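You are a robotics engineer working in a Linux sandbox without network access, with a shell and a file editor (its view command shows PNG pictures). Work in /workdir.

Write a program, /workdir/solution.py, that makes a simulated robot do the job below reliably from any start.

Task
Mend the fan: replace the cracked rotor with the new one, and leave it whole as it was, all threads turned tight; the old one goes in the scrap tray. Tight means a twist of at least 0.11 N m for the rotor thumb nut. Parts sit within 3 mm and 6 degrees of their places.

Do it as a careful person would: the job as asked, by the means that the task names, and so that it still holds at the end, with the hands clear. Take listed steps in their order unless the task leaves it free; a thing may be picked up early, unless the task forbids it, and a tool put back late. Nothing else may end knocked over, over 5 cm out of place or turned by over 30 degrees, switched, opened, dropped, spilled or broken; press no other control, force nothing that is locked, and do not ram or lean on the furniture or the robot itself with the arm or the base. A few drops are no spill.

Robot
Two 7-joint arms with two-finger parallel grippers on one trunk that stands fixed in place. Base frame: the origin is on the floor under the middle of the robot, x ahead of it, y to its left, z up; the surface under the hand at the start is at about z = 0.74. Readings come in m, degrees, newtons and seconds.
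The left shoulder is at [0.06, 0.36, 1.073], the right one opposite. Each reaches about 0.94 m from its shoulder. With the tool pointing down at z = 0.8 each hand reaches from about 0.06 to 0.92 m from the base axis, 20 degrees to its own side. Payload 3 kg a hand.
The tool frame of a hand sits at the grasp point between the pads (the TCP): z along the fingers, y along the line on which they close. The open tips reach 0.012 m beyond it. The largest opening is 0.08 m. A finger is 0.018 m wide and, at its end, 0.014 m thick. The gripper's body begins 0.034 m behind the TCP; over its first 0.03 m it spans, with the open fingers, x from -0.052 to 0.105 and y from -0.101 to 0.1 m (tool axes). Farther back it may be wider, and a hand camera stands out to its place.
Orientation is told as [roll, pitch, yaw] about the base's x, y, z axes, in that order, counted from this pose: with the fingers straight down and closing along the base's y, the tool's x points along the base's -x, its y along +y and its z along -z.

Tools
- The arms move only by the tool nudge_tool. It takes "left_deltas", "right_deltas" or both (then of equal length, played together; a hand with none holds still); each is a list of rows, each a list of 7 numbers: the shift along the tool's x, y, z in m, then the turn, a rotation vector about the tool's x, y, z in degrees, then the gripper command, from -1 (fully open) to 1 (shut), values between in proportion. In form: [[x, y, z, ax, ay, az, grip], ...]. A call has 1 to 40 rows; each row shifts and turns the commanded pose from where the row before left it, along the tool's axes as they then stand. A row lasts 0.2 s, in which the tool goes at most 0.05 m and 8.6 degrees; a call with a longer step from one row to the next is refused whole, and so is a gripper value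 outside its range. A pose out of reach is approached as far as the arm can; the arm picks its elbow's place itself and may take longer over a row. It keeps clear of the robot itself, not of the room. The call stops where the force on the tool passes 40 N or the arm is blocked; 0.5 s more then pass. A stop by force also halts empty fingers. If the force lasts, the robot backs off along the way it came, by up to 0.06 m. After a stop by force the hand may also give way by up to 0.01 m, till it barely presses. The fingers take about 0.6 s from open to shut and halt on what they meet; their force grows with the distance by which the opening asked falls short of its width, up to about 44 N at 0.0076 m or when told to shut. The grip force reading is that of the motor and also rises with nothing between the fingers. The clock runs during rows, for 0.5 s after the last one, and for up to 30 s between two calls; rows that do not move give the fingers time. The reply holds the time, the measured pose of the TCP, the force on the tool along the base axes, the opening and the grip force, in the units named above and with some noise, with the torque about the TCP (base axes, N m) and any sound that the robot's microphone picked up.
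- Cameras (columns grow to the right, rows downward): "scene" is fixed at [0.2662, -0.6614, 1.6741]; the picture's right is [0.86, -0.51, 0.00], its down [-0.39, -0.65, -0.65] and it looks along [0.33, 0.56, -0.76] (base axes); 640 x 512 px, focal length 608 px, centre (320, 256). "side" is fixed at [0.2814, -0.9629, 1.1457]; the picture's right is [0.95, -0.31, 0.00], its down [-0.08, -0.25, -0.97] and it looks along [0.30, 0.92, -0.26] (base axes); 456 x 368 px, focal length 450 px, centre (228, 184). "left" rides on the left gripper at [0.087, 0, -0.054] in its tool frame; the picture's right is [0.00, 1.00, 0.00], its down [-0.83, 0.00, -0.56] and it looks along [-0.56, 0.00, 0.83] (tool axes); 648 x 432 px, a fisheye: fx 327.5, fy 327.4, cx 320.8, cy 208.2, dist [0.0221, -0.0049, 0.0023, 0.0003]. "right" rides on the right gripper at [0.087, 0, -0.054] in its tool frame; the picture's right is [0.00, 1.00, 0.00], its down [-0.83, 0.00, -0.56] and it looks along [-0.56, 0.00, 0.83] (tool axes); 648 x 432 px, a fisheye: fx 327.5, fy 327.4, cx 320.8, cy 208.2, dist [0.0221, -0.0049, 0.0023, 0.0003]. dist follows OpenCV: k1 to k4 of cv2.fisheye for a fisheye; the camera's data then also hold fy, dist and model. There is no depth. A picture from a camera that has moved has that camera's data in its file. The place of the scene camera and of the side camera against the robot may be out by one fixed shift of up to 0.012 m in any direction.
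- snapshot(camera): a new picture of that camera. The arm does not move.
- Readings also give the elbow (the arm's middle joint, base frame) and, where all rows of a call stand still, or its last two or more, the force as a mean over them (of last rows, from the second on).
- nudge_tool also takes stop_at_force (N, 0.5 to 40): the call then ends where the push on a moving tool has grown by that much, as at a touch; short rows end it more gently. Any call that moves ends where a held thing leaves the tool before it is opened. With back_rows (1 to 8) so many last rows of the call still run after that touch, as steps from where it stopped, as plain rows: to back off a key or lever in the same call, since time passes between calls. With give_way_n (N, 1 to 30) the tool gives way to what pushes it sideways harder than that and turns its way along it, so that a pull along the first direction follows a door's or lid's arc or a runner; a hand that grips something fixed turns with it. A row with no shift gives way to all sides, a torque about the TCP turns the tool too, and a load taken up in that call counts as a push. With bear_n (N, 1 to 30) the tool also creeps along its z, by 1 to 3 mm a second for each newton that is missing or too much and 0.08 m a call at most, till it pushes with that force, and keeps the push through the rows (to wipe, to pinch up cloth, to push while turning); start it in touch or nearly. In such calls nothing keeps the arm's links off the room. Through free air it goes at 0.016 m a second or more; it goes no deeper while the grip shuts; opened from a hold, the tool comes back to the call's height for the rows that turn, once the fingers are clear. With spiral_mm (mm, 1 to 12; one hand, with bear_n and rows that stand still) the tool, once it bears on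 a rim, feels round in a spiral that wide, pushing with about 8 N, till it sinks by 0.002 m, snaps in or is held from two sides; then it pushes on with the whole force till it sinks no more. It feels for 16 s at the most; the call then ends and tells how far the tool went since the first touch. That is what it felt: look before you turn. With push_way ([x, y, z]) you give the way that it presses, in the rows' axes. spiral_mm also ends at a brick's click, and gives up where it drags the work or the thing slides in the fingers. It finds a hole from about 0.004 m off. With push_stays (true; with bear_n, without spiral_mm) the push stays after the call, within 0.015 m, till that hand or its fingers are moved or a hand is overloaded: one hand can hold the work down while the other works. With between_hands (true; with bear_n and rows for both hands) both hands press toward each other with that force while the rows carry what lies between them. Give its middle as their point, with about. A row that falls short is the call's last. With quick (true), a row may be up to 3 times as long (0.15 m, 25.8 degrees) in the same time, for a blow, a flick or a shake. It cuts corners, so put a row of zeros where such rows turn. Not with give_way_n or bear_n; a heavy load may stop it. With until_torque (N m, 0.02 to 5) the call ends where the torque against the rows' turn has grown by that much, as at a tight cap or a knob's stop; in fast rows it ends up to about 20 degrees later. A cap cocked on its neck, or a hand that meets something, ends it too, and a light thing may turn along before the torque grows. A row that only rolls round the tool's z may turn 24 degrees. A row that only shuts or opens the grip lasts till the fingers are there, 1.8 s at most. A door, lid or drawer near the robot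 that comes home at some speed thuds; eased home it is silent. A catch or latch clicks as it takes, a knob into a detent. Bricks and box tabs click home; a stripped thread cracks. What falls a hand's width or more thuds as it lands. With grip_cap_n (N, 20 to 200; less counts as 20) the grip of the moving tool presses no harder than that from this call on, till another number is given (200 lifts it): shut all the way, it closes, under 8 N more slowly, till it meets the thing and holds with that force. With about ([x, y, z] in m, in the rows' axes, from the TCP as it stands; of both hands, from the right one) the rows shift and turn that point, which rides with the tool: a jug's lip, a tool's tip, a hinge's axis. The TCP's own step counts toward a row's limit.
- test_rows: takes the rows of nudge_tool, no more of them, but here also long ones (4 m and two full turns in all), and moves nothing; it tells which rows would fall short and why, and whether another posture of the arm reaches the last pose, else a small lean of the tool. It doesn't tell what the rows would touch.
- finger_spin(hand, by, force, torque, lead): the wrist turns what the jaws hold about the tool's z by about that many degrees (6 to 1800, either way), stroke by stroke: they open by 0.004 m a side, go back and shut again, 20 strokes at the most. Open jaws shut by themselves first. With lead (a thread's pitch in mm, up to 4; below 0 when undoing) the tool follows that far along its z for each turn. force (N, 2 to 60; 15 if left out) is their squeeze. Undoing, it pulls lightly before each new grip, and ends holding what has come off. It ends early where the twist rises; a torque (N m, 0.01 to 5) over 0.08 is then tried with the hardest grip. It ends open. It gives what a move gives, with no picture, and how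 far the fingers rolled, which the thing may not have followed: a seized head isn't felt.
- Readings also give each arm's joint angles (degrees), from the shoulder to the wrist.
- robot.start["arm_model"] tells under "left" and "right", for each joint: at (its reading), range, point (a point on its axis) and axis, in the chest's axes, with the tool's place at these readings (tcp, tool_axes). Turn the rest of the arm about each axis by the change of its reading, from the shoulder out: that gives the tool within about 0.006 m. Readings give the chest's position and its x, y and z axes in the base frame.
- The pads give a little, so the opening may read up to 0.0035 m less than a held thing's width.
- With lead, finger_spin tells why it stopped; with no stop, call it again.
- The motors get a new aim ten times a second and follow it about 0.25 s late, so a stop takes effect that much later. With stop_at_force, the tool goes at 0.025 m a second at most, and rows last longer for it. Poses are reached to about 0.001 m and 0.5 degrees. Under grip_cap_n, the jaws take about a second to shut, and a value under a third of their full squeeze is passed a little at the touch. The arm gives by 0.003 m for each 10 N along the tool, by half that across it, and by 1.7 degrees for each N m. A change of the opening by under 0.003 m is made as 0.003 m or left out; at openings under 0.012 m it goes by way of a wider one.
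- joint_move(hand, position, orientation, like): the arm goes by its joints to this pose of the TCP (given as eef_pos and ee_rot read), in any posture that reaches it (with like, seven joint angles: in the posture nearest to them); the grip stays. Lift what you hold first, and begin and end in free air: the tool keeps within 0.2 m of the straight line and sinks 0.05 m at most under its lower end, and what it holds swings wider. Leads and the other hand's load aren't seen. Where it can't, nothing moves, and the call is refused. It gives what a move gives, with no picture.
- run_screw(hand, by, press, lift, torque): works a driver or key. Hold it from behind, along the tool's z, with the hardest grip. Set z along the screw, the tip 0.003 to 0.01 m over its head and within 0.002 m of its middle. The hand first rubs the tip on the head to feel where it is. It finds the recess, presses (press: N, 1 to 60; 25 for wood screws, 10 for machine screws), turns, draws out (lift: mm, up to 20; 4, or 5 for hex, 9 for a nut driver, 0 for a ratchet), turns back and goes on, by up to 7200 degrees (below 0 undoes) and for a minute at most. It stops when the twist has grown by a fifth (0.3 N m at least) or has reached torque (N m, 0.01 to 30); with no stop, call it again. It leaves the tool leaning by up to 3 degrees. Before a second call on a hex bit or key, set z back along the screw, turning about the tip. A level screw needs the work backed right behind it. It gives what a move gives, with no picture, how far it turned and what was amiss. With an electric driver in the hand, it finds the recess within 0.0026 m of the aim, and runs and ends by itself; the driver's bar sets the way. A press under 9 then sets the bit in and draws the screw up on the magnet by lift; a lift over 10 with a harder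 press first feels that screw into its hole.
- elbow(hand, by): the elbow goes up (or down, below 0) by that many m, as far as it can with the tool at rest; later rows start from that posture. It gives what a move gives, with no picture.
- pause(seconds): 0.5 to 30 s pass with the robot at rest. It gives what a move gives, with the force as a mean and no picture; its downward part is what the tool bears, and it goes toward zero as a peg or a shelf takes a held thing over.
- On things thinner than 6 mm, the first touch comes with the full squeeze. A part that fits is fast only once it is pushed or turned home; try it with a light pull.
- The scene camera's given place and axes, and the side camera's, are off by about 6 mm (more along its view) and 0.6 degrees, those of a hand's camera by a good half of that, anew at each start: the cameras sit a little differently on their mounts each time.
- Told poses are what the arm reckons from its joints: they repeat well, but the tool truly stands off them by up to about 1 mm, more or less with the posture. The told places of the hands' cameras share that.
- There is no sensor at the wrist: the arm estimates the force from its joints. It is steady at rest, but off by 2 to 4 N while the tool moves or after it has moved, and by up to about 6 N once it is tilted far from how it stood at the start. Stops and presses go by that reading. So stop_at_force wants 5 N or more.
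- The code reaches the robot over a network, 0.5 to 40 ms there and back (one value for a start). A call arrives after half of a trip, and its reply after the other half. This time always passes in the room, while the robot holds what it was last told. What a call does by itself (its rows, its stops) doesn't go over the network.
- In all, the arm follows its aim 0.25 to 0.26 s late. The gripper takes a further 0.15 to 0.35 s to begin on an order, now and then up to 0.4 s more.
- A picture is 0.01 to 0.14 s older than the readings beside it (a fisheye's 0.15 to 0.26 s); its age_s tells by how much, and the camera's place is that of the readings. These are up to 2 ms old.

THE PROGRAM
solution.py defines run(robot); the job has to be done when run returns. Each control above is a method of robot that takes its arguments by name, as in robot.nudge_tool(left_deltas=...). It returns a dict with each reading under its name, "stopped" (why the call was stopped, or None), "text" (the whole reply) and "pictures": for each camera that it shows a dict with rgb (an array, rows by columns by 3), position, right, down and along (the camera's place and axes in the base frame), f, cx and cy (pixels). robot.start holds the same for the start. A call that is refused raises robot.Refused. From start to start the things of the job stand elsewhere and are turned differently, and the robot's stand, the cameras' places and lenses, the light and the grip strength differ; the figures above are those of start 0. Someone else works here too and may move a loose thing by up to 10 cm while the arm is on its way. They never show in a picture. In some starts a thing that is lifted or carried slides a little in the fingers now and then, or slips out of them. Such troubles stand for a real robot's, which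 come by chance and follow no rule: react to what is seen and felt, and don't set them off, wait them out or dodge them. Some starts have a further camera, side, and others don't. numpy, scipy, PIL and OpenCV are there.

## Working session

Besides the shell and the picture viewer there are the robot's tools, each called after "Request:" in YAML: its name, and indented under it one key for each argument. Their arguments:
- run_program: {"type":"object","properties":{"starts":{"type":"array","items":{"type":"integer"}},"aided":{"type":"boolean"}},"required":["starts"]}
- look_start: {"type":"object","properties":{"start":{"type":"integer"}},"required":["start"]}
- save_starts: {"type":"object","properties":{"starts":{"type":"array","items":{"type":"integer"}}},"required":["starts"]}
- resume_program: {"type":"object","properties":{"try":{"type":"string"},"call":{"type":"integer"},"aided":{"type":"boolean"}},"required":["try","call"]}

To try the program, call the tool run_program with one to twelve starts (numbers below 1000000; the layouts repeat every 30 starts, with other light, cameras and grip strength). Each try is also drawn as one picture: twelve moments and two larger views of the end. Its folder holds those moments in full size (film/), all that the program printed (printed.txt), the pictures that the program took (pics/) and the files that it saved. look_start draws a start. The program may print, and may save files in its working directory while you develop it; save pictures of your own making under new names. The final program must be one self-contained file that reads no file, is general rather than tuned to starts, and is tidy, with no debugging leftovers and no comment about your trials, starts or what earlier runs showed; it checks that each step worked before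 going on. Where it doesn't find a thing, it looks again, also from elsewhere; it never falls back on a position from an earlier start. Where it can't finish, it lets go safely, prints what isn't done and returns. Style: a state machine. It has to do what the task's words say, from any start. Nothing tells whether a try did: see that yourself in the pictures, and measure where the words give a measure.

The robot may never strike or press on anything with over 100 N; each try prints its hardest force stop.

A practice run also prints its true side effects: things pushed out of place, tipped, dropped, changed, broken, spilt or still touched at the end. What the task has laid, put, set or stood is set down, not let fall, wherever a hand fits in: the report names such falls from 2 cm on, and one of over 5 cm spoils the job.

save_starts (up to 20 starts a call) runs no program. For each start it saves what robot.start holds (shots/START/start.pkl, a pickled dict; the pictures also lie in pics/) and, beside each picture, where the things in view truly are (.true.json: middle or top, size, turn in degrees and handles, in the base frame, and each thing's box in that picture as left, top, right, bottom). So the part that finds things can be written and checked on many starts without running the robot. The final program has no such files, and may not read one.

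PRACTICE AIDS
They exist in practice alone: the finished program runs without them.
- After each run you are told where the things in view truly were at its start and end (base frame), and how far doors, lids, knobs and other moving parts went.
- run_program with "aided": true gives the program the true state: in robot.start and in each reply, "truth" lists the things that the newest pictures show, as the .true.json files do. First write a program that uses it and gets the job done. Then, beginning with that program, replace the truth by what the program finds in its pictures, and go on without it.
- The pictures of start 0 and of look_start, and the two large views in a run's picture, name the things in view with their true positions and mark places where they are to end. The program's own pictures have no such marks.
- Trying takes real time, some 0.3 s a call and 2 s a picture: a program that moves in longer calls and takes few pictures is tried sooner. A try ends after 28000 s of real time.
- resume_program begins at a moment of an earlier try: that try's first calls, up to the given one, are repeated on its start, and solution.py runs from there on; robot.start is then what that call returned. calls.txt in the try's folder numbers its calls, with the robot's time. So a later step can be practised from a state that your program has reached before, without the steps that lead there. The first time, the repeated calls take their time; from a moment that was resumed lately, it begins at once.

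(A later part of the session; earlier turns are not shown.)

```bash
cd /workdir && ls && wc -l src/*.py && cat src/p0_head.py src/p1_see.py
```

```text
build.sh
dev
dev_old
pics
runs
shots
solution.py
src
start0
   20 src/p0_head.py
  285 src/p1_see.py
  167 src/p2_parts.py
  186 src/p3_hand.py
   66 src/p4_bench.py
  487 src/p5_skills.py
  253 src/p6_job.py
 1464 total
"""Mends the table fan.

A state machine takes the fan apart (clips, guard, thumb nut, cracked rotor), lays the cracked rotor in the
scrap tray and builds the fan up again with the new one. Every place comes from the hands' cameras: the
outlines of the parts are fitted to the edges in their pictures. Units are m, degrees and newtons.
"""
import copy
import itertools
import math
import re
from collections import Counter
from dataclasses import dataclass, replace
from enum import Enum
from functools import partial

import cv2
import numpy as np
from scipy.spatial.transform import Rotation

TABLE = 0.74
# ---------------------------------------------------------------- geometry

def turn(degrees, axis="z"):
    return Rotation.from_euler(axis, degrees, degrees=True).as_matrix()


def wrap(degrees, period=360.0):
    return (degrees + period / 2) % period - period / 2


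def unit(v):
    return v / np.maximum(np.linalg.norm(v, axis=-1, keepdims=True), 1e-12)


def gap(a, b):
    """Distance between two places, seen from above."""
    return math.hypot(a[0] - b[0], a[1] - b[1])


def circle(radius, z=0.0, count=48):
    a = np.linspace(0, 2 * np.pi, count, endpoint=False)
    return np.column_stack([radius * np.cos(a), radius * np.sin(a), np.full(count, z)])


class Pose:
    """Place and axes of a thing or a tool."""

    def __init__(self, p, R=None):
        self.p = np.array(p, float)
        self.R = np.eye(3) if R is None else R

    def __mul__(self, other):
        return Pose(self.p + self.R @ other.p, self.R @ other.R)

    def inverse(self):
        return Pose(-self.R.T @ self.p, self.R.T)

    def place(self, points):
        return self.p + np.asarray(points) @ self.R.T

    def at_height(self, z):
        return Pose([self.p[0], self.p[1], z], self.R)

    def raised(self, by):
        return self.at_height(self.p[2] + by)

    def stepped(self, step):
        """This pose after a shift and a turn (m, radians) along its own axes."""
        return self * Pose(step[:3], Rotation.from_rotvec(step[3:]).as_matrix())

    @property
    def yaw(self):
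        return math.degrees(math.atan2(-self.R[0, 1], self.R[1, 1]))

    @property
    def tilt(self):
        return math.degrees(math.acos(np.clip(self.R[2, 2], -1, 1)))


def upright(xy, z, yaw=0.0):
    return Pose([xy[0], xy[1], z], turn(yaw))


def leaning(place, yaw, lean):
    return Pose(place, turn(yaw) @ turn(lean, "y"))


# ---------------------------------------------------------------- shapes
# A shape is a list of pieces. A piece has a colour and gives its outline as seen from an eye:
# closed loops of points, each with +1 if the piece lies inside the loop and -1 if outside.

def spread(corners, count):
    loop = np.vstack([corners, corners[:1]])
    run = np.r_[0, np.cumsum(np.linalg.norm(np.diff(loop, axis=0), axis=1))]
    at = (np.arange(count) + 0.5) * run[-1] / count
    return np.column_stack([np.interp(at, run, axis) for axis in loop.T])


class Solid:
    """A convex piece, given by points on its skin."""

    def __init__(self, colour, points, count=60):
        self.colour, self.points, self.count = colour, np.array(points, float), count

    def outline(self, eye):
        rays = self.points - eye
        axes = np.linalg.svd(rays.mean(0)[None])[2]
        flat = rays @ axes[1:].T / np.abs(rays @ axes[0])[:, None]
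        hull = cv2.convexHull(flat.astype(np.float32), returnPoints=False)[:, 0]
        return [(spread(self.points[hull], self.count), 1)]


class Sheet:
    """A thin piece, given by the corners of its rim."""

    def __init__(self, colour, corners, count=60):
        self.colour, self.points = colour, spread(np.array(corners, float), count)

    def outline(self, eye):
        return [(self.points, 1)]


class Hoop:
    """A level ring of round wire."""

    def __init__(self, colour, radius, z, wire, count=110):
        self.colour, self.points, self.wire = colour, circle(radius, z, count), wire

    def outline(self, eye):
        along = np.roll(self.points, -1, 0) - np.roll(self.points, 1, 0)
        side = unit(np.cross(along, self.points - eye))
        side *= self.wire * np.sign(np.sum(side[:, :2] * self.points[:, :2]))
        return [(self.points + side, 1), (self.points - side, -1)]


def drum(colour, radius, low, high, round_top=0.0, round_foot=0.0, count=60):
    """An upright cylinder with rounded edges."""
    rings = []
    for a in np.linspace(0, np.pi / 2, 5):
        rings.append(circle(radius - round_top * (1 - np.cos(a)), high - round_top * (1 - np.sin(a))))
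        rings.append(circle(radius - round_foot * (1 - np.cos(a)), low + round_foot * (1 - np.sin(a))))
    return Solid(colour, np.vstack(rings), count)


def placed(shape, pose):
    pieces = [copy.copy(piece) for piece in shape]
    for piece in pieces:
        piece.points = pose.place(piece.points)
    return pieces


# ---------------------------------------------------------------- pictures

# Colours as ranges of log(red / green), log(blue / green) and log(green), counted from the table top's.
COLOURS = {
    "red": ((0.40, 9), (-0.15, 9), (-9, 9)),
    "orange": ((0.13, 0.62), (-9, 0.10), (-9, 9)),
    "green": ((-9, -0.42), (-9, 0.52), (-9, 9)),
    "blue": ((-9, -0.36), (0.50, 9), (-9, 9)),
    "pale": ((-0.42, -0.08), (0.16, 0.50), (-0.55, 9)),
    "grey": ((-0.42, -0.08), (0.16, 0.50), (-1.1, 9)),
    "tan": ((-0.15, 0.15), (-0.40, -0.08), (-9, 9)),
    "wood": ((-0.08, 0.08), (-0.08, 0.10), (-0.9, 9)),
}
EDGE_WEIGHT = 0.5


def sample(image, uv):
    flat = uv.reshape(len(uv), -1, 2).astype(np.float32)
    values = cv2.remap(image, flat[..., 0], flat[..., 1], cv2.INTER_LINEAR)
    return values.reshape(uv.shape[:-1] + image.shape[2:])


class Camera:
    """What has been learnt of one camera: how it sits on its mount and how it shows the table top."""

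    def __init__(self):
        self.mount = Pose([0, 0, 0])
        self.doubt = np.r_[[0.004] * 3, np.radians([0.4] * 3)]  # how far off that it may sit, along and about its axes
        self.wood = None


class View:
    """One fisheye picture with its lens and place."""

    def __init__(self, picture, camera):
        self.camera = camera
        self.told = Pose(picture["position"], Rotation.from_matrix(
            np.array([picture["right"], picture["down"], picture["along"]]).T).as_matrix())
        self.focal = np.array([picture["f"], picture["fy"]])
        self.centre = np.array([picture["cx"], picture["cy"]])
        self.dist = picture["dist"]
        self.rgb = cv2.GaussianBlur(np.asarray(picture["rgb"], np.float32), (0, 0), 0.7)
        self.size = np.array(self.rgb.shape[1::-1])
        red, green, blue = np.moveaxis(np.log(self.rgb + 6), -1, 0)
        self.tint = np.dstack([red - green, blue - green, green])
        self.masks = {}
        if camera.wood is None:
            camera.wood = self.table_tint()

    @property
    def pose(self):
        return self.told * self.camera.mount

    def project(self, points):
        pose = self.pose
        q = (np.asarray(points) - pose.p) @ pose.R
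        off = np.hypot(q[..., 0], q[..., 1]) + 1e-12
        angle = np.arctan2(off, q[..., 2])
        stretch = 1 + sum(k * angle ** (2 * i + 2) for i, k in enumerate(self.dist))
        return self.centre + self.focal * q[..., :2] * (angle * stretch / off)[..., None]

    def shows(self, uv, margin=2):
        return np.all((uv >= margin) & (uv < self.size - 1 - margin), axis=-1)

    def table_tint(self):
        """The commonest tint of the working surface in front of the robot."""
        x, y = np.mgrid[0.35:0.9:0.01, -0.6:0.6:0.01]
        uv = self.project(np.dstack([x, y, np.full_like(x, TABLE)])).reshape(-1, 2)
        tints = sample(self.tint, uv[self.shows(uv)])
        warmth = tints[:, 0] - tints[:, 1]
        tints = tints[warmth > np.percentile(warmth, 85) - 0.2]
        tint = np.median(tints, 0)
        return np.median(tints[np.linalg.norm(tints[:, :2] - tint[:2], axis=1) < 0.1], 0)

    def mask(self, colour):
        """How well each pixel fits a colour, from 0 to 1."""
        if colour not in self.masks:
            low, high = np.array(COLOURS[colour], np.float32).T
            tint = self.tint - self.camera.wood.astype(np.float32)
            inside = np.minimum(tint - low, high - tint).min(-1)
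            self.masks[colour] = np.clip(0.5 + inside / 0.08, 0, 1)
        return self.masks[colour]

    def share(self, colour, points):
        """How well the picture fits a colour at these places; nan where it doesn't show them."""
        uv = self.project(points)
        return np.where(self.shows(uv), sample(self.mask(colour), uv), np.nan)

    def edges(self, colour, uv, outward, reach):
        """How far out from each pixel, along its normal, the colour ends; nan where it doesn't."""
        t = np.arange(-reach - 2, reach + 2.01, 0.5)
        lines = uv[:, None] + t[:, None] * outward[:, None]
        fits, rgb = sample(self.mask(colour), lines), sample(self.rgb, lines)
        drop = fits[:, :-8] - fits[:, 8:]
        steep = np.linalg.norm(rgb[:, 2:] - rgb[:, :-2], axis=-1) / (np.linalg.norm(rgb, axis=-1).mean(1)[:, None] + 40)
        before, here, after = steep[:, 2:-4], steep[:, 3:-3], steep[:, 4:-2]
        t = t[4:-4]
        good = (drop > 0.4) & (here > 0.015) & (here >= before) & (here >= after) & self.shows(lines[:, 4:-4], 4)
        score = np.where(good, drop * np.sqrt(here) * (1 - 0.5 * (t / reach) ** 2), 0)
        best = np.arange(len(uv)), score.argmax(1)
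        peak = 0.25 * (before - after)[best] / np.minimum((before - 2 * here + after)[best], -1e-9)
        return np.where(score[best] > 0, t[best[1]] + peak, np.nan)

    def compare(self, shape, pose, reach):
        """Outline points of a shape, the pixels gained per metre that each moves, and how far off the edges lie."""
        eye = pose.inverse().place(self.pose.p)
        found = []
        for piece in shape:
            for loop, sign in piece.outline(eye):
                points = pose.place(loop)
                uv = self.project(points)
                along = np.roll(uv, -1, 0) - np.roll(uv, 1, 0)
                outward = unit(np.column_stack([along[:, 1], -along[:, 0]]))
                outward *= sign * np.sign(np.sum((uv - uv.mean(0)) * outward))
                gain = np.column_stack([np.sum((self.project(points + 1e-5 * axis) - uv) * outward, 1)
                                        for axis in np.eye(3)]) / 1e-5
                found.append((points, gain, self.edges(piece.colour, uv, outward, reach)))
        return [np.concatenate(column) for column in zip(*found)]


def fit(shape, guess, views, shift, swing=(0, 0, 0), reach=12, learn=False):
    """Moves a shape till its outline lies on the edges in some views of one camera.

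    shift (m) and swing (degrees) tell how far off the guess may be, along and about its own axes.
    The camera's place on its mount is fitted too as far as it is in doubt, and kept if learn is set.
    Gives the pose and the share of the outline that lies on an edge.
    """
    camera = views[0].camera
    mount = camera.mount
    sigma = np.r_[shift, np.radians(swing), camera.doubt]
    state = np.zeros(12)
    pose, support = guess, 0.0
    for span in (reach, reach, max(reach // 2, 3), max(reach // 3, 3), 3, 2, 2):
        slopes, offs = [], []
        for view in views:
            points, gain, off = view.compare(shape, pose, span)
            lens = view.pose
            slopes.append(np.hstack([gain @ pose.R, np.cross(points - pose.p, gain) @ pose.R,
                                     -gain @ lens.R, -np.cross(points - lens.p, gain) @ lens.R]))
            offs.append(off)
        slope, off = np.vstack(slopes) * sigma, np.concatenate(offs)
        seen = np.isfinite(off)
        slope, off = slope[seen], off[seen]
        step = np.zeros(12)
        for scale in (span / 2, span / 3, span / 5, span / 5):
            weight = EDGE_WEIGHT / (1 + ((off - slope @ step) / scale) ** 2) ** 2
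            step = np.linalg.solve((slope.T * weight) @ slope + np.eye(12), (slope.T * weight) @ off - state)
        support = np.sum(np.abs(off - slope @ step) < 1.0) / len(seen)
        state += step
        pose = pose.stepped((step * sigma)[:6])
        camera.mount = camera.mount.stepped((step * sigma)[6:])
    if not learn:
        camera.mount = mount
    return pose, support
```

```bash
cd /workdir && cat src/p2_parts.py src/p3_hand.py
```

```text
# ---------------------------------------------------------------- the things of the job

GRAIN = 0.0025  # cell of the plan views in which things are looked for


@dataclass(eq=False)
class Part:
    """A thing of the job. Its own axes start in the middle of its foot."""

    name: str
    shape: list
    blocks: list  # upright cylinders that hold it: x, y, radius, low, high
    period: float = 0.0  # the turn after which it looks the same; 0 if it is round
    least: float = 0.35  # the share of its outline that must show
    grasp: float = 0.0  # height of the TCP over its foot
    turns: int = 15  # the hand may take it at yaws this far apart
    width: float = 0.0  # opening of the jaws that hold it
    seat: Pose = None  # its place on the fan
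    entry: float = 0.0  # height over the seat at which it meets the shaft or pin
    seated: bool = True
    pose: Pose = None
    hand: object = None

    @property
    def radius(self):
        return max(math.hypot(x, y) + radius for x, y, radius, _, _ in self.blocks)

    @property
    def middle(self):
        return np.array([0, 0, max(high for *_, high in self.blocks) / 2])


PIN = 0.118  # from the fan's axis
RIM = TABLE + 0.143  # the level on which the guard lies, where the fan's own axes start
TRAY_HALF, TRAY_FLOOR = 0.1, 0.004
KNOB = [drum("green", 0.0217, 0.0395, 0.0575, 0.001, 0.003, count=80)]
BLADE = np.array([[7.8, -17.4, 6.3], [16.6, -30.7, 7.3], [41.7, -56.2, 8.1], [41.5, -66.2, 6.7],
                  [29.3, -76.9, 4.3], [15.5, -80.9, 2.3], [0, -82.4, 0]]) / 1000


def tab(side, low, high):
    return Solid("pale", [[x, side * y, z] for x in (-0.012, 0.012) for y in (0.103, 0.13) for z in (low, high)], 70)


def make_fan():
    shape = [Hoop("pale", 0.1, -0.0025, 0.003), tab(1, -0.0045, 0), tab(-1, -0.0045, 0)]
    blocks = [(0, 0, 0.076, -0.143, -0.133), (0, 0, 0.045, -0.143, 0.024), (0, 0, 0.104, -0.04, 0.005),
              (0, PIN, 0.017, -0.005, 0.016), (0, -PIN, 0.017, -0.005, 0.016)]
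    return Part("fan", shape, blocks, period=180, least=0.2, seated=False)


def make_guard():
    shape = [Hoop("pale", 0.1, 0.0043, 0.003), tab(1, 0, 0.004), tab(-1, 0, 0.004)] + KNOB
    blocks = [(0, 0, 0.104, 0, 0.045), (0, 0, 0.022, 0, 0.058), (0, PIN, 0.017, 0, 0.004), (0, -PIN, 0.017, 0, 0.004)]
    return Part("guard", shape, blocks, period=180, least=0.25, grasp=0.059, turns=360, width=0.042,
                seat=Pose([0, 0, 0]), entry=0.016)


def make_clip(hand):
    return Part(f"{hand.name} clip", [drum("red", 0.00873, 0, 0.02, 0.0024, 0.0011)], [(0, 0, 0.012, 0, 0.02)],
                grasp=0.016, width=0.017, seat=upright((0, hand.side * PIN), 0.004, -90 * hand.side), entry=0.012,
                hand=hand)


def make_nut():
    return Part("thumb nut", [drum("orange", 0.0142, 0, 0.0195, 0.003)], [(0, 0, 0.015, 0, 0.02)],
                grasp=0.016, width=0.027, seat=Pose([0, 0, 0.0115]), entry=0.0115)


def make_rotor(name, colour, seated):
    blade = [Sheet(colour, np.vstack([BLADE, BLADE[-2::-1] * [-1, 1, -1]]) + [0, 0, 0.012])]
    shape = [drum(colour, 0.0192, 0, 0.034)]
    for yaw in (0, 120, 240):
        shape += placed(blade, upright((0, 0), 0, yaw))
    return Part(name, shape, [(0, 0, 0.083, 0, 0.021), (0, 0, 0.02, 0, 0.034)], period=120, least=0.2,
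                grasp=0.0355, turns=120, width=0.037, seat=Pose([0, 0, -0.023]), entry=0.046, seated=seated)


def make_tray():
    corners = np.array([[1, 1, 0], [-1, 1, 0], [-1, -1, 0], [1, -1, 0]])
    skin = [circle(0.0185, z) + corner * (half - 0.0185) for half, z in ((TRAY_HALF - 0.004, 0), (TRAY_HALF, 0.02))
            for corner in corners]
    wall = [(x, y, 0.006, 0, 0.022) for x, y, _ in spread(corners * (TRAY_HALF - 0.004), 48)]
    return Part("scrap tray", [Solid("grey", np.vstack(skin), 120)], wall + [(0, 0, TRAY_HALF, 0, 0)],
                period=90, least=0.2, seated=False)


# ---------------------------------------------------------------- finding things

def disc(radius):
    return cv2.getStructuringElement(cv2.MORPH_ELLIPSE, (2 * radius + 1, 2 * radius + 1))


def stencil(pieces, radius):
    """A filter that answers to the plan view of these pieces."""
    half = round(radius / GRAIN) + 8
    ink = np.zeros((2 * half + 1, 2 * half + 1), np.float32)
    for piece in pieces:
        for loop, sign in piece.outline([0, 0, 10]):
            cv2.fillPoly(ink, [np.round(loop[:, 1::-1] / GRAIN + half).astype(np.int32)], float(sign > 0))
    halo = cv2.dilate(ink, disc(6)) - cv2.dilate(ink, disc(2))
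    return ink / ink.sum() - halo / halo.sum()


def sightings(view, part, around, within):
    """Rough poses, the likeliest first, at which a picture may show a part standing about a pose."""
    span = np.arange(-within - part.radius, within + part.radius, GRAIN)
    x, y = np.meshgrid(span, span, indexing="ij")
    places = np.dstack([x, y, 0 * x]) + around.p
    yaws = around.yaw + (np.arange(-part.period / 2, part.period / 2, 4) if part.period else np.zeros(1))
    colours = {piece.colour for piece in part.shape}
    scores = np.zeros((len(yaws),) + x.shape, np.float32)
    for colour in colours:
        pieces = [piece for piece in part.shape if piece.colour == colour]
        level = np.mean([piece.points[:, 2].mean() for piece in pieces])
        plan = np.nan_to_num(view.share(colour, places + [0, 0, level])).astype(np.float32)
        kernel = stencil(pieces, part.radius)
        for score, yaw in zip(scores, yaws):
            turned = cv2.warpAffine(kernel, cv2.getRotationMatrix2D((len(kernel) // 2,) * 2, yaw, 1), kernel.shape)
            score += cv2.filter2D(plan, -1, turned, borderType=cv2.BORDER_CONSTANT) / len(colours)
    score = scores.max(0) * (np.hypot(x, y) < within)
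    poses = []
    while score.max() > 0.2 and len(poses) < 5:
        cell = np.unravel_index(score.argmax(), score.shape)
        poses.append(Pose(places[cell], turn(yaws[scores[:, cell[0], cell[1]].argmax()])))
        score[np.hypot(x - x[cell], y - y[cell]) < 0.03] = 0
    return poses


def best(fits):
    return max(fits, key=lambda found: found[1], default=(None, 0.0))


def fit_resting(part, guess, views, shape=None):
    """Fits a part that can only have slid or turned on what it rests on."""
    up = np.abs(guess.R[2])
    turns = part.period or 45 < guess.tilt < 135
    return fit(shape or part.shape, guess, views, 0.008 * (1 - up), 8 * up * bool(turns))


def fit_held(part, guess, view):
    """Fits a part that may have slid down or twisted between the fingers."""
    if not part.period:
        shift = 0.0003 + 0.004 * np.abs(guess.R[2])
        return best(fit(part.shape, guess.raised(-drop), [view], shift) for drop in (0, 0.005))
    starts = [guess * upright((0, 0), -drop, yaw) for drop in (0, 0.005) for yaw in range(-16, 17, 4)]
    return best(fit(part.shape, start, [view], (0.0005, 0.0005, 0.004), (1, 1, 5)) for start in starts)


def shows_bore(view, part, end):
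    """Whether the end of a round part that lies at this pose shows a dark hole."""
    hole, rim = (sample(view.rgb, view.project(end.place(circle(radius, count=12)))).sum(1)
                 for radius in (0.0012, part.width / 2 - 0.002))
    return np.median(hole) < 0.65 * np.median(rim)


def fit_fallen(part, guess, views):
    """Fits a round part that may stand, lie on its side or stand on its head."""
    middle, flip = guess.place(part.middle), Pose(2 * part.middle, turn(180, "y"))
    starts = [Pose([*middle[:2], guess.p[2] + part.width / 2], turn(heading) @ turn(90, "y")) * Pose(-part.middle)
              for heading in range(0, 180, 30)]
    lying = best(fit(part.shape, start, views, (0.002, 0.005, 0.005), (15, 0, 0)) for start in starts)
    standing = fit(part.shape, guess, views, (0.005, 0.005, 0.002))
    pose, support = lying if lying[1] > standing[1] + 0.05 else standing
    ends = [(view, end) for view in views for end in (pose, pose * flip)]
    view, foot = max(ends, key=lambda seen: unit(seen[1].p - seen[0].pose.p) @ seen[1].R[:, 2])
    return foot if shows_bore(view, part, foot) else foot * flip, support
# ---------------------------------------------------------------- arms

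WRIST = 0.207  # from the TCP up to the wrist
NEAREST, FARTHEST = 0.25, 0.8  # reach of the wrist from the shoulder
STIFFNESS = 3300  # N/m along the tool
PLAY = 0.022  # by which the open jaws are wider than a part
BODY = np.array([[x, y, z] for x in np.linspace(-0.105, 0.052, 8) for y in np.linspace(-0.1, 0.1, 9)
                 for z in np.linspace(0.034, 0.154, 6) if x < -0.1 or x > 0.05 or abs(y) > 0.09 or z < 0.04])


class Trouble(Exception):
    """A step did not go as it should."""


class Hand:
    """One arm. Its poses are those of the TCP, with z up the hand and x pointing away from its camera."""

    TOOL = np.diag([-1.0, 1.0, -1.0])

    def __init__(self, robot, name, readings):
        self.robot, self.name, self.readings = robot, name, readings
        self.side = 1 if name == "left" else -1
        model = robot.start["arm_model"][name]
        self.shoulder = np.add(robot.start["chest position"], model["point"][0])
        self.roll_range = model["range"][6]
        self.camera = Camera()
        self.opening = 0.08  # what the next rows ask of the jaws
        self.load = self.held = None  # the part that it carries, and that part's pose in the hand
        self.sounds = set()

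    def reading(self, key):
        return self.readings[f"{self.name}_{key}"]

    @property
    def pose(self):
        return Pose(self.reading("eef_pos"), turn(self.reading("ee_rot"), "xyz"))

    @property
    def width(self):
        return self.reading("gripper_width")

    @property
    def push(self):
        return self.reading("wrist_force")[2]

    @property
    def lost_load(self):
        return self.load is not None and self.width < self.load.width - 0.006

    def hull(self, opening=None):
        """Points on the gripper and on what it carries."""
        half = (opening or self.opening or self.width) / 2
        fingers = [[x, side * (half + out), z] for x in (-0.009, 0.009) for side in (1, -1)
                   for out, z in ((0, -0.012), (0.014, -0.012), (0.03, 0.015))]
        load = [self.held.place(piece.points[::6]) for piece in self.load.shape] if self.load else []
        return np.vstack([BODY, fingers, *load])

    def depth(self, pose):
        """How far the lowest point of the hand and its load lies under the TCP at a pose."""
        return -(self.hull() @ pose.R[2]).min()

    def forearm(self, pose):
        """Points along the middle of the wrist and of the lower forearm, with the hand at a pose."""
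        wrist = pose.place([0, 0, WRIST])
        back = unit((self.shoulder - wrist) * [1, 1, 0])
        return wrist + np.outer([0, 0.05, 0.1, 0.16, 0.22], back) + np.outer([0, 0, 0, 0.04, 0.09], [0, 0, 1])

    def bearing(self, place):
        return math.degrees(math.atan2(place[1] - self.shoulder[1], place[0] - self.shoulder[0]))

    def roll(self, pose, near=None):
        """About what the last joint reads at a pose."""
        near = np.mean(self.roll_range) if near is None else near
        return near + wrap(self.side * (pose.yaw - self.bearing(pose.p)) - near)

    def reaches(self, pose):
        wrist = pose.place([0, 0, WRIST]) - self.shoulder
        return (NEAREST < math.hypot(*wrist[:2]) and np.linalg.norm(wrist) < FARTHEST
                and self.roll_range[0] + 20 < self.roll(pose) < self.roll_range[1] - 20)

    def way(self, start, goal, step=0.03):
        """Poses along the straight way from one to another; the wrist rolls round the side that it can."""
        now = self.roll(start, self.reading("joint angles")[6])
        spin = self.side * (self.roll(goal) - now) + wrap(self.bearing(goal.p) - self.bearing(start.p))
        if abs(wrap(spin)) < 15:
            spin = wrap(spin)
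        lean = Rotation.from_matrix(start.R.T @ turn(-spin) @ goal.R).as_rotvec(degrees=True)
        count = math.ceil(max(1, np.linalg.norm(goal.p - start.p) / step, (abs(spin) + np.linalg.norm(lean)) / 8))
        return [Pose(start.p + share * (goal.p - start.p),
                     turn(share * spin) @ start.R @ Rotation.from_rotvec(share * lean, degrees=True).as_matrix())
                for share in np.linspace(0, 1, count + 1)]

    def rows(self, poses):
        steps = [a.inverse() * b for a, b in zip(poses, poses[1:])]
        return [[*(self.TOOL @ step.p).tolist(),
                 *(self.TOOL @ Rotation.from_matrix(step.R).as_rotvec(degrees=True)).tolist(),
                 1 - 2 * self.opening / 0.08] for step in steps]

    def rest(self, count):
        return self.rows([Pose([0, 0, 0])] * (count + 1))

    def call(self, control, **arguments):
        try:
            reply = getattr(self.robot, control)(**arguments)
        except self.robot.Refused as refusal:
            raise Trouble(f"{control} was refused: {refusal}") from refusal
        self.readings.update(reply)
        for sounds in re.findall(r"heard: (.*)", reply["text"]):
            self.sounds.update(re.findall(r"\w+", sounds))
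        return reply

    def can_go(self, pose):
        """Asks the robot whether the arm gets to a pose from above."""
        above = pose.raised(0.1)
        rows = self.rows(self.way(self.pose, above, 0.1)[:-1:2] + [above, pose])
        return "fall short" not in self.call("test_rows", **{f"{self.name}_deltas": rows})["text"]

    def play(self, rows, **options):
        """Plays rows and tells whether one of the options ended them; any other stop is trouble."""
        for first in range(0, len(rows), 40):
            reply = self.call("nudge_tool", **{f"{self.name}_deltas": rows[first:first + 40]}, **options)
            stop = reply["stopped"] or ""
            if self.lost_load or "left the tool" in stop:
                raise Trouble(f"the {self.name} hand has lost its hold")
            if "out of reach" in reply["text"]:
                raise Trouble(f"the {self.name} hand fell short")
            if stop and (not options or "its limit" in stop):
                raise Trouble(f"the {self.name} hand was stopped: {stop}")
            if stop:
                return True
        return False

    def move(self, goal, step=0.03):
        self.play(self.rows(self.way(self.pose, goal, step)))

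    def rise(self, by, step=0.015):
        self.move(self.pose.raised(by), step)

    def misses(self, goal, shift=0.0006, swing=0.4):
        miss = self.pose.inverse() * goal
        return np.linalg.norm(miss.p) > shift or miss.tilt > swing or abs(miss.yaw) > swing

    def settle(self, goal):
        """Moves to a pose nearby and takes out what the arm misses it by."""
        for _ in range(3):
            if self.misses(goal):
                self.move(goal, 0.01)

    def feel(self, goal):
        """Moves slowly toward a pose and tells whether it met something on the way."""
        return self.play(self.rows(self.way(self.pose, goal, 0.004)), stop_at_force=6)

    def raise_elbow(self):
        """Brings back an elbow that has swung aside, where it could meet the other arm or the things."""
        out = unit((self.pose.place([0, 0, WRIST]) - self.shoulder)[:2])
        elbow = self.reading("elbow") - self.shoulder
        if abs(out[0] * elbow[1] - out[1] * elbow[0]) > 0.09:
            self.call("elbow", hand=self.name, by=0.3)

    def jaws(self, opening):
        self.opening = opening
        self.play(self.rest(1))

    def take(self, part):
        """Notes that the shut jaws carry a part from now on."""
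        self.load, self.held = part, self.pose.inverse() * part.pose
        across, _, along = self.held.R[:, 2]
        if not part.period and math.hypot(across, along) > 0.9:
            lean = 0 if self.held.tilt < 10 else math.degrees(math.atan2(across, along))
            self.held = leaning(self.held.place(part.middle), 0, lean) * Pose(-part.middle)
        part.seated = False

    def let_go(self):
        """Takes off the push that the arm still bears down with, and opens."""
        self.play(self.rest(2))
        for _ in range(4):
            if self.push > 6:
                self.rise((self.push - 2) / STIFFNESS, 0.004)
        if self.load:
            self.load.pose = self.pose * self.held
        self.load = None
        self.jaws(min(self.width + PLAY, 0.08))

    def look(self):
        self.play(self.rest(2))
        return View(self.call("snapshot", camera=self.name)["pictures"][self.name], self.camera)
```

```bash
cd /workdir && cat src/p4_bench.py src/p6_job.py
```

```text
# ---------------------------------------------------------------- the table

TALL = TABLE + 0.27  # how high a thing that isn't known may stand
CELL = 0.01
X, Y = np.mgrid[0.1:1.3:CELL, -0.9:0.9:CELL]


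def distance(cells):
    """How far each of these cells lies from the nearest that isn't one of them."""
    return CELL * cv2.distanceTransform(cells.astype(np.uint8), cv2.DIST_L2, 5)


class Bench:
    """What is known of the table: how far it reaches, where it is bare, and which things stand on it."""

    def __init__(self, things):
        self.things = things
        self.seen = np.zeros(X.shape, np.uint8)
        self.inland = np.zeros(X.shape)  # each cell's distance from the table's edge
        self.clear = np.zeros(X.shape)  # its distance from what isn't known; below 0 inside that

    def learn(self, view):
        bare = np.nan_to_num(view.share("wood", np.dstack([X, Y, np.full_like(X, TABLE)]))) > 0.5
        self.note(cv2.morphologyEx(bare.astype(np.uint8), cv2.MORPH_OPEN, disc(1)))

    def account_for(self, thing):
        """Counts the patch that a thing hides as seen."""
        self.note(np.hypot(X - thing.pose.p[0], Y - thing.pose.p[1]) < thing.radius + 0.02)

    def note(self, patch):
        self.seen |= patch
        known = cv2.morphologyEx(self.seen, cv2.MORPH_CLOSE, disc(3))
        rims, _ = cv2.findContours(cv2.morphologyEx(known, cv2.MORPH_OPEN, disc(3)), cv2.RETR_EXTERNAL,
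                                   cv2.CHAIN_APPROX_SIMPLE)
        if rims:
            top = cv2.fillConvexPoly(0 * known, cv2.convexHull(max(rims, key=cv2.contourArea)), 1)
            known |= X < X[top > 0].min() + 0.04
            self.inland, self.clear = distance(top), distance(known) - distance(1 - known)

    @staticmethod
    def cell(places):
        index = np.round((np.asarray(places)[..., :2] - [X[0, 0], Y[0, 0]]) / CELL).astype(int)
        return tuple(np.moveaxis(np.clip(index, 0, np.array(X.shape) - 1), -1, 0))

    def blocks(self, without):
        """The cylinders of all things: x, y and z of the middle, radius and half the height."""
        return np.array([[*thing.pose.place([x, y, (low + high) / 2]), radius, (high - low) / 2]
                         for thing in self.things if thing.pose and thing not in without
                         for x, y, radius, low, high in thing.blocks]).reshape(-1, 5).T

    def bears(self, place):
        return self.inland[self.cell(place)] > 0

    def clearance(self, points, without, girth=0.0):
        """How near balls round these points come to a thing, or to what isn't known and may as well be air."""
        x, y, z, radius, half = self.blocks(without)
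        beside = np.hypot(points[:, :1] - x, points[:, 1:2] - y) - radius
        over = np.abs(points[:, 2:] - z) - half
        unknown = np.maximum(self.clear[self.cell(points)] - CELL, points[:, 2] - TALL).min() - girth
        return min(np.maximum(beside, over).min(initial=1) - girth, max(unknown, unknown / 8))

    def room(self, without):
        """How much bare table there is round each cell."""
        x, y, _, radius, _ = self.blocks(without)
        beside = np.hypot(X[..., None] - x, Y[..., None] - y) - radius
        return np.min([self.inland, self.clear, beside.min(-1)], 0)
# ---------------------------------------------------------------- the state machine

class State(Enum):
    SURVEY = "look the table over"
    PULL_CLIPS = "pull the clips off"
    LIFT_GUARD = "lift the guard off"
    UNDO_NUT = "undo the thumb nut"
    SCRAP_ROTOR = "lay the cracked rotor in the scrap tray"
    FIT_ROTOR = "put the new rotor on"
    FIT_NUT = "screw the thumb nut on"
    TIGHTEN_NUT = "tighten the thumb nut"
    FIT_GUARD = "put the guard on"
    FIT_CLIPS = "push the clips on"
    CHECK = "check the work"
    RECOVER = "put things in order"
    FINISH = "take the hands away"


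TRIES = 5  # of one step


class Job(Fitter):
    """Has one method for each state. Each checks its work, and raises Trouble if that isn't right."""

    def __init__(self, robot):
        super().__init__(robot)
        self.todo = [state for state in State if state not in (State.RECOVER, State.FINISH)]
        self.snapped = []  # clips that are home again
        self.in_work = None  # the part whose place is in doubt if there is trouble

    def run(self):
        state, failures = State.SURVEY, Counter()
        while state is not State.FINISH:
            try:
                getattr(self, state.name.lower())()
                if state in self.todo:
                    self.todo.remove(state)
                self.in_work = None
                state = self.todo[0] if self.todo else State.FINISH
            except Trouble as trouble:
                print(f"Trouble trying to {state.value}: {trouble}.")
                failures[self.todo[0]] += 1
                state = State.RECOVER if failures[self.todo[0]] < TRIES else State.FINISH
        self.finish()

    def survey(self):
        self.find_fan()
        views = list(self.tour(self.hands[::-1], stops=2))
        for hand in self.hands:
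            self.calibrate(hand)
        for thing in (self.new, self.tray):
            thing.pose, _ = best(found for view in views for found in self.anywhere(view, thing))
            thing.hand = self.hands[0]
            if not thing.pose:
                self.locate(thing)
            thing.hand = min(self.hands, key=lambda hand: gap(hand.shoulder, thing.pose.p))
            self.bench.account_for(thing)
        self.old.hand = self.tray.hand
        self.guard.hand = self.nut.hand = self.other(self.tray.hand)

    def remove(self, part):
        if part.seated:
            self.in_work = part
            self.take_off(part)
            self.put_aside(part.hand)
            self.let_go_of_fan(self.other(part.hand))

    def pull_clips(self):
        for clip in self.clips:
            self.remove(clip)

    def lift_guard(self):
        self.remove(self.guard)

    def undo_nut(self):
        self.remove(self.nut)

    def scrap_rotor(self):
        hand, tray = self.old.hand, self.tray
        self.locate(tray)
        self.in_work = self.old
        self.take(self.old)
        for _ in range(3):
            before = tray.pose
            tray.pose = self.nearby(self.look(hand, upright(before.p, TABLE + 0.22)), tray, before) or before
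            if tray.pose is not before and gap(tray.pose.p, before.p) < 0.01:
                break
        else:
            raise Trouble("the scrap tray can't be measured")
        self.travel(hand, self.hover(hand, upright(tray.pose.p, TABLE + self.old.grasp)))
        self.regard(hand)
        if not self.set_down(hand, TABLE + TRAY_FLOOR) or not self.rotor_is_scrapped():
            raise Trouble("the cracked rotor doesn't lie in the tray")

    def rotor_is_scrapped(self):
        self.locate(self.tray)
        floor = upright(self.tray.pose.p, TABLE + TRAY_FLOOR, self.old.pose.yaw)
        pose = self.nearby(self.look(self.tray.hand), self.old, floor)
        self.old.pose = pose or self.old.pose
        return pose is not None and np.abs(self.tray.pose.inverse().place(pose.p)[:2]).max() < 0.03

    def fit_rotor(self):
        hand = self.new.hand
        self.in_work = self.new
        self.take(self.new)
        self.offer(hand)
        self.leave_on_fan(hand)
        self.check_seat(self.look(hand), self.new)

    def fit_nut(self):
        hand = self.nut.hand
        self.in_work = self.nut
        self.take(self.nut)
        self.offer(hand, rest=0.0095)
        height = self.nut.entry
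        for _ in range(7):
            stopped = "rose to the torque" in self.spin_nut(hand, 720, torque=0.16)
            before, height = height, self.centre_on_nut(hand)
            if stopped and height < 0.002:
                return
            if height > before - 0.0003 and height > 0.002:
                break
        raise Trouble("the thumb nut doesn't run down its thread")

    def tighten_nut(self):
        """Turns the nut on till it drags the whole fan round on the table, which takes more twist than is asked."""
        hand = self.nut.hand
        if gap(hand.pose.p, self.nut.pose.p) > 0.005 or hand.pose.p[2] > self.nut.pose.p[2] + 0.03:
            self.see_fan(hand)
            if not self.straddle(hand, self.nut, self.nut.pose.raised(self.nut.grasp)):
                raise Trouble("the thumb nut can't be gripped")
        for _ in range(4):
            self.centre_on_nut(hand)
            start = self.nut.pose.raised(self.nut.grasp)
            hand.settle(start * upright((0, 0), 0, 16))
            hand.jaws(0)
            self.fan_stays(self.look(hand))
            yaw = self.fan.pose.yaw
            for _ in range(10):
                hand.move(hand.pose * upright((0, 0), 0, -4))
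                if self.fan_stays(self.look(hand)) and wrap(yaw - self.fan.pose.yaw) > 1:
                    self.withdraw(hand)
                    return
            hand.let_go()
        raise Trouble("the thumb nut doesn't get tight")

    def fit_guard(self):
        hand = self.guard.hand
        self.in_work = self.guard
        self.take(self.guard)
        self.offer(hand)
        self.leave_on_fan(hand)
        self.check_seat(self.look(hand), self.guard)

    def fit_clips(self):
        for clip in self.clips:
            if clip not in self.snapped:
                self.fit_clip(clip, clip.hand, self.other(clip.hand))
                self.snapped.append(clip)

    def fit_clip(self, clip, hand, holder):
        self.in_work = clip
        self.take(clip)
        self.travel(hand, self.beside_pin(clip))
        if holder.opening:
            self.steady(holder)
        hand.sounds.clear()
        self.offer(hand)
        for _ in range(24):
            if "snap" not in hand.sounds and hand.push < 36:
                hand.rise(-0.0015)
        self.leave_on_fan(hand)
        view = self.look(hand)
        hand.move(self.beside_pin(clip))
        self.withdraw(holder)
        if "snap" not in hand.sounds:
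            raise Trouble(f"the {clip.name} hasn't snapped home")
        self.check_seat(view, clip)

    def check_seat(self, view, part):
        seat = self.fan.pose * part.seat
        guess, swing = (part.pose, (1, 1, 5)) if part.period else (seat, (0, 0, 0))
        pose, support = fit(part.shape, guess, [view], (0.001, 0.001, 0.002), swing)
        if support < part.least or not self.sits(part, pose):
            raise Trouble(f"the {part.name} doesn't sit right")
        part.pose = pose if part is self.new else seat

    def check(self):
        view = self.see_fan(self.guard.hand)
        self.check_seat(view, self.guard)
        for clip in self.clips:
            try:
                self.check_seat(view, clip)
            except Trouble:
                self.in_work = clip
                self.snapped.remove(clip)
                self.todo.insert(0, State.FIT_CLIPS)
                raise
        if not self.rotor_is_scrapped():
            self.todo.insert(0, State.SCRAP_ROTOR)
            raise Trouble("the cracked rotor is no longer in the tray")

    def back_off(self, hand):
        """Takes a load straight up off the fan, and a clip out beside it."""
        if hand.lost_load:
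            hand.load.pose = upright(hand.pose.p, TABLE, (hand.pose * hand.held).yaw)
            hand.load = None
            hand.jaws(0.05)
        elif hand.load and gap(hand.pose.p, self.fan.pose.p) < self.fan.radius:
            self.lift_clear(hand)
            if hand.load in self.clips:
                hand.move(self.beside_pin(hand.load))

    def let_go_of_fan(self, hand):
        if not hand.load and not hand.opening:
            self.withdraw(hand)

    def unload(self, hand):
        if hand.lost_load:
            self.back_off(hand)
        elif hand.load:
            self.put_aside(hand)

    def ways_to_free_hands(self):
        return [partial(step, hand) for step in (self.back_off, self.let_go_of_fan, self.unload) for hand in self.hands]

    def recover(self):
        """Empties the hands and finds out where the part that was in work has got to."""
        self.hands[0].call("pause", seconds=0.5)
        part = self.in_work
        near_fan = part and gap(part.hand.pose.p, self.fan.pose.p) < self.fan.radius + 0.03
        for step in self.ways_to_free_hands():
            step()
        for hand in self.hands:
            if hand.pose.p[2] < RIM + 0.07:
                hand.rise(0.05)
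        if part and not ((part.seated or near_fan) and self.find_on_fan(part)):
            self.make_ready(part)

    def finish(self):
        for step in self.ways_to_free_hands() + [partial(self.park, hand) for hand in self.hands]:
            try:
                step()
            except Trouble as trouble:
                print(f"Trouble trying to {State.FINISH.value}: {trouble}.")
        if self.todo:
            print("Not done: " + "; ".join(state.value for state in self.todo) + ".")
        else:
            print("The fan is mended.")


def run(robot):
    Job(robot).run()
```

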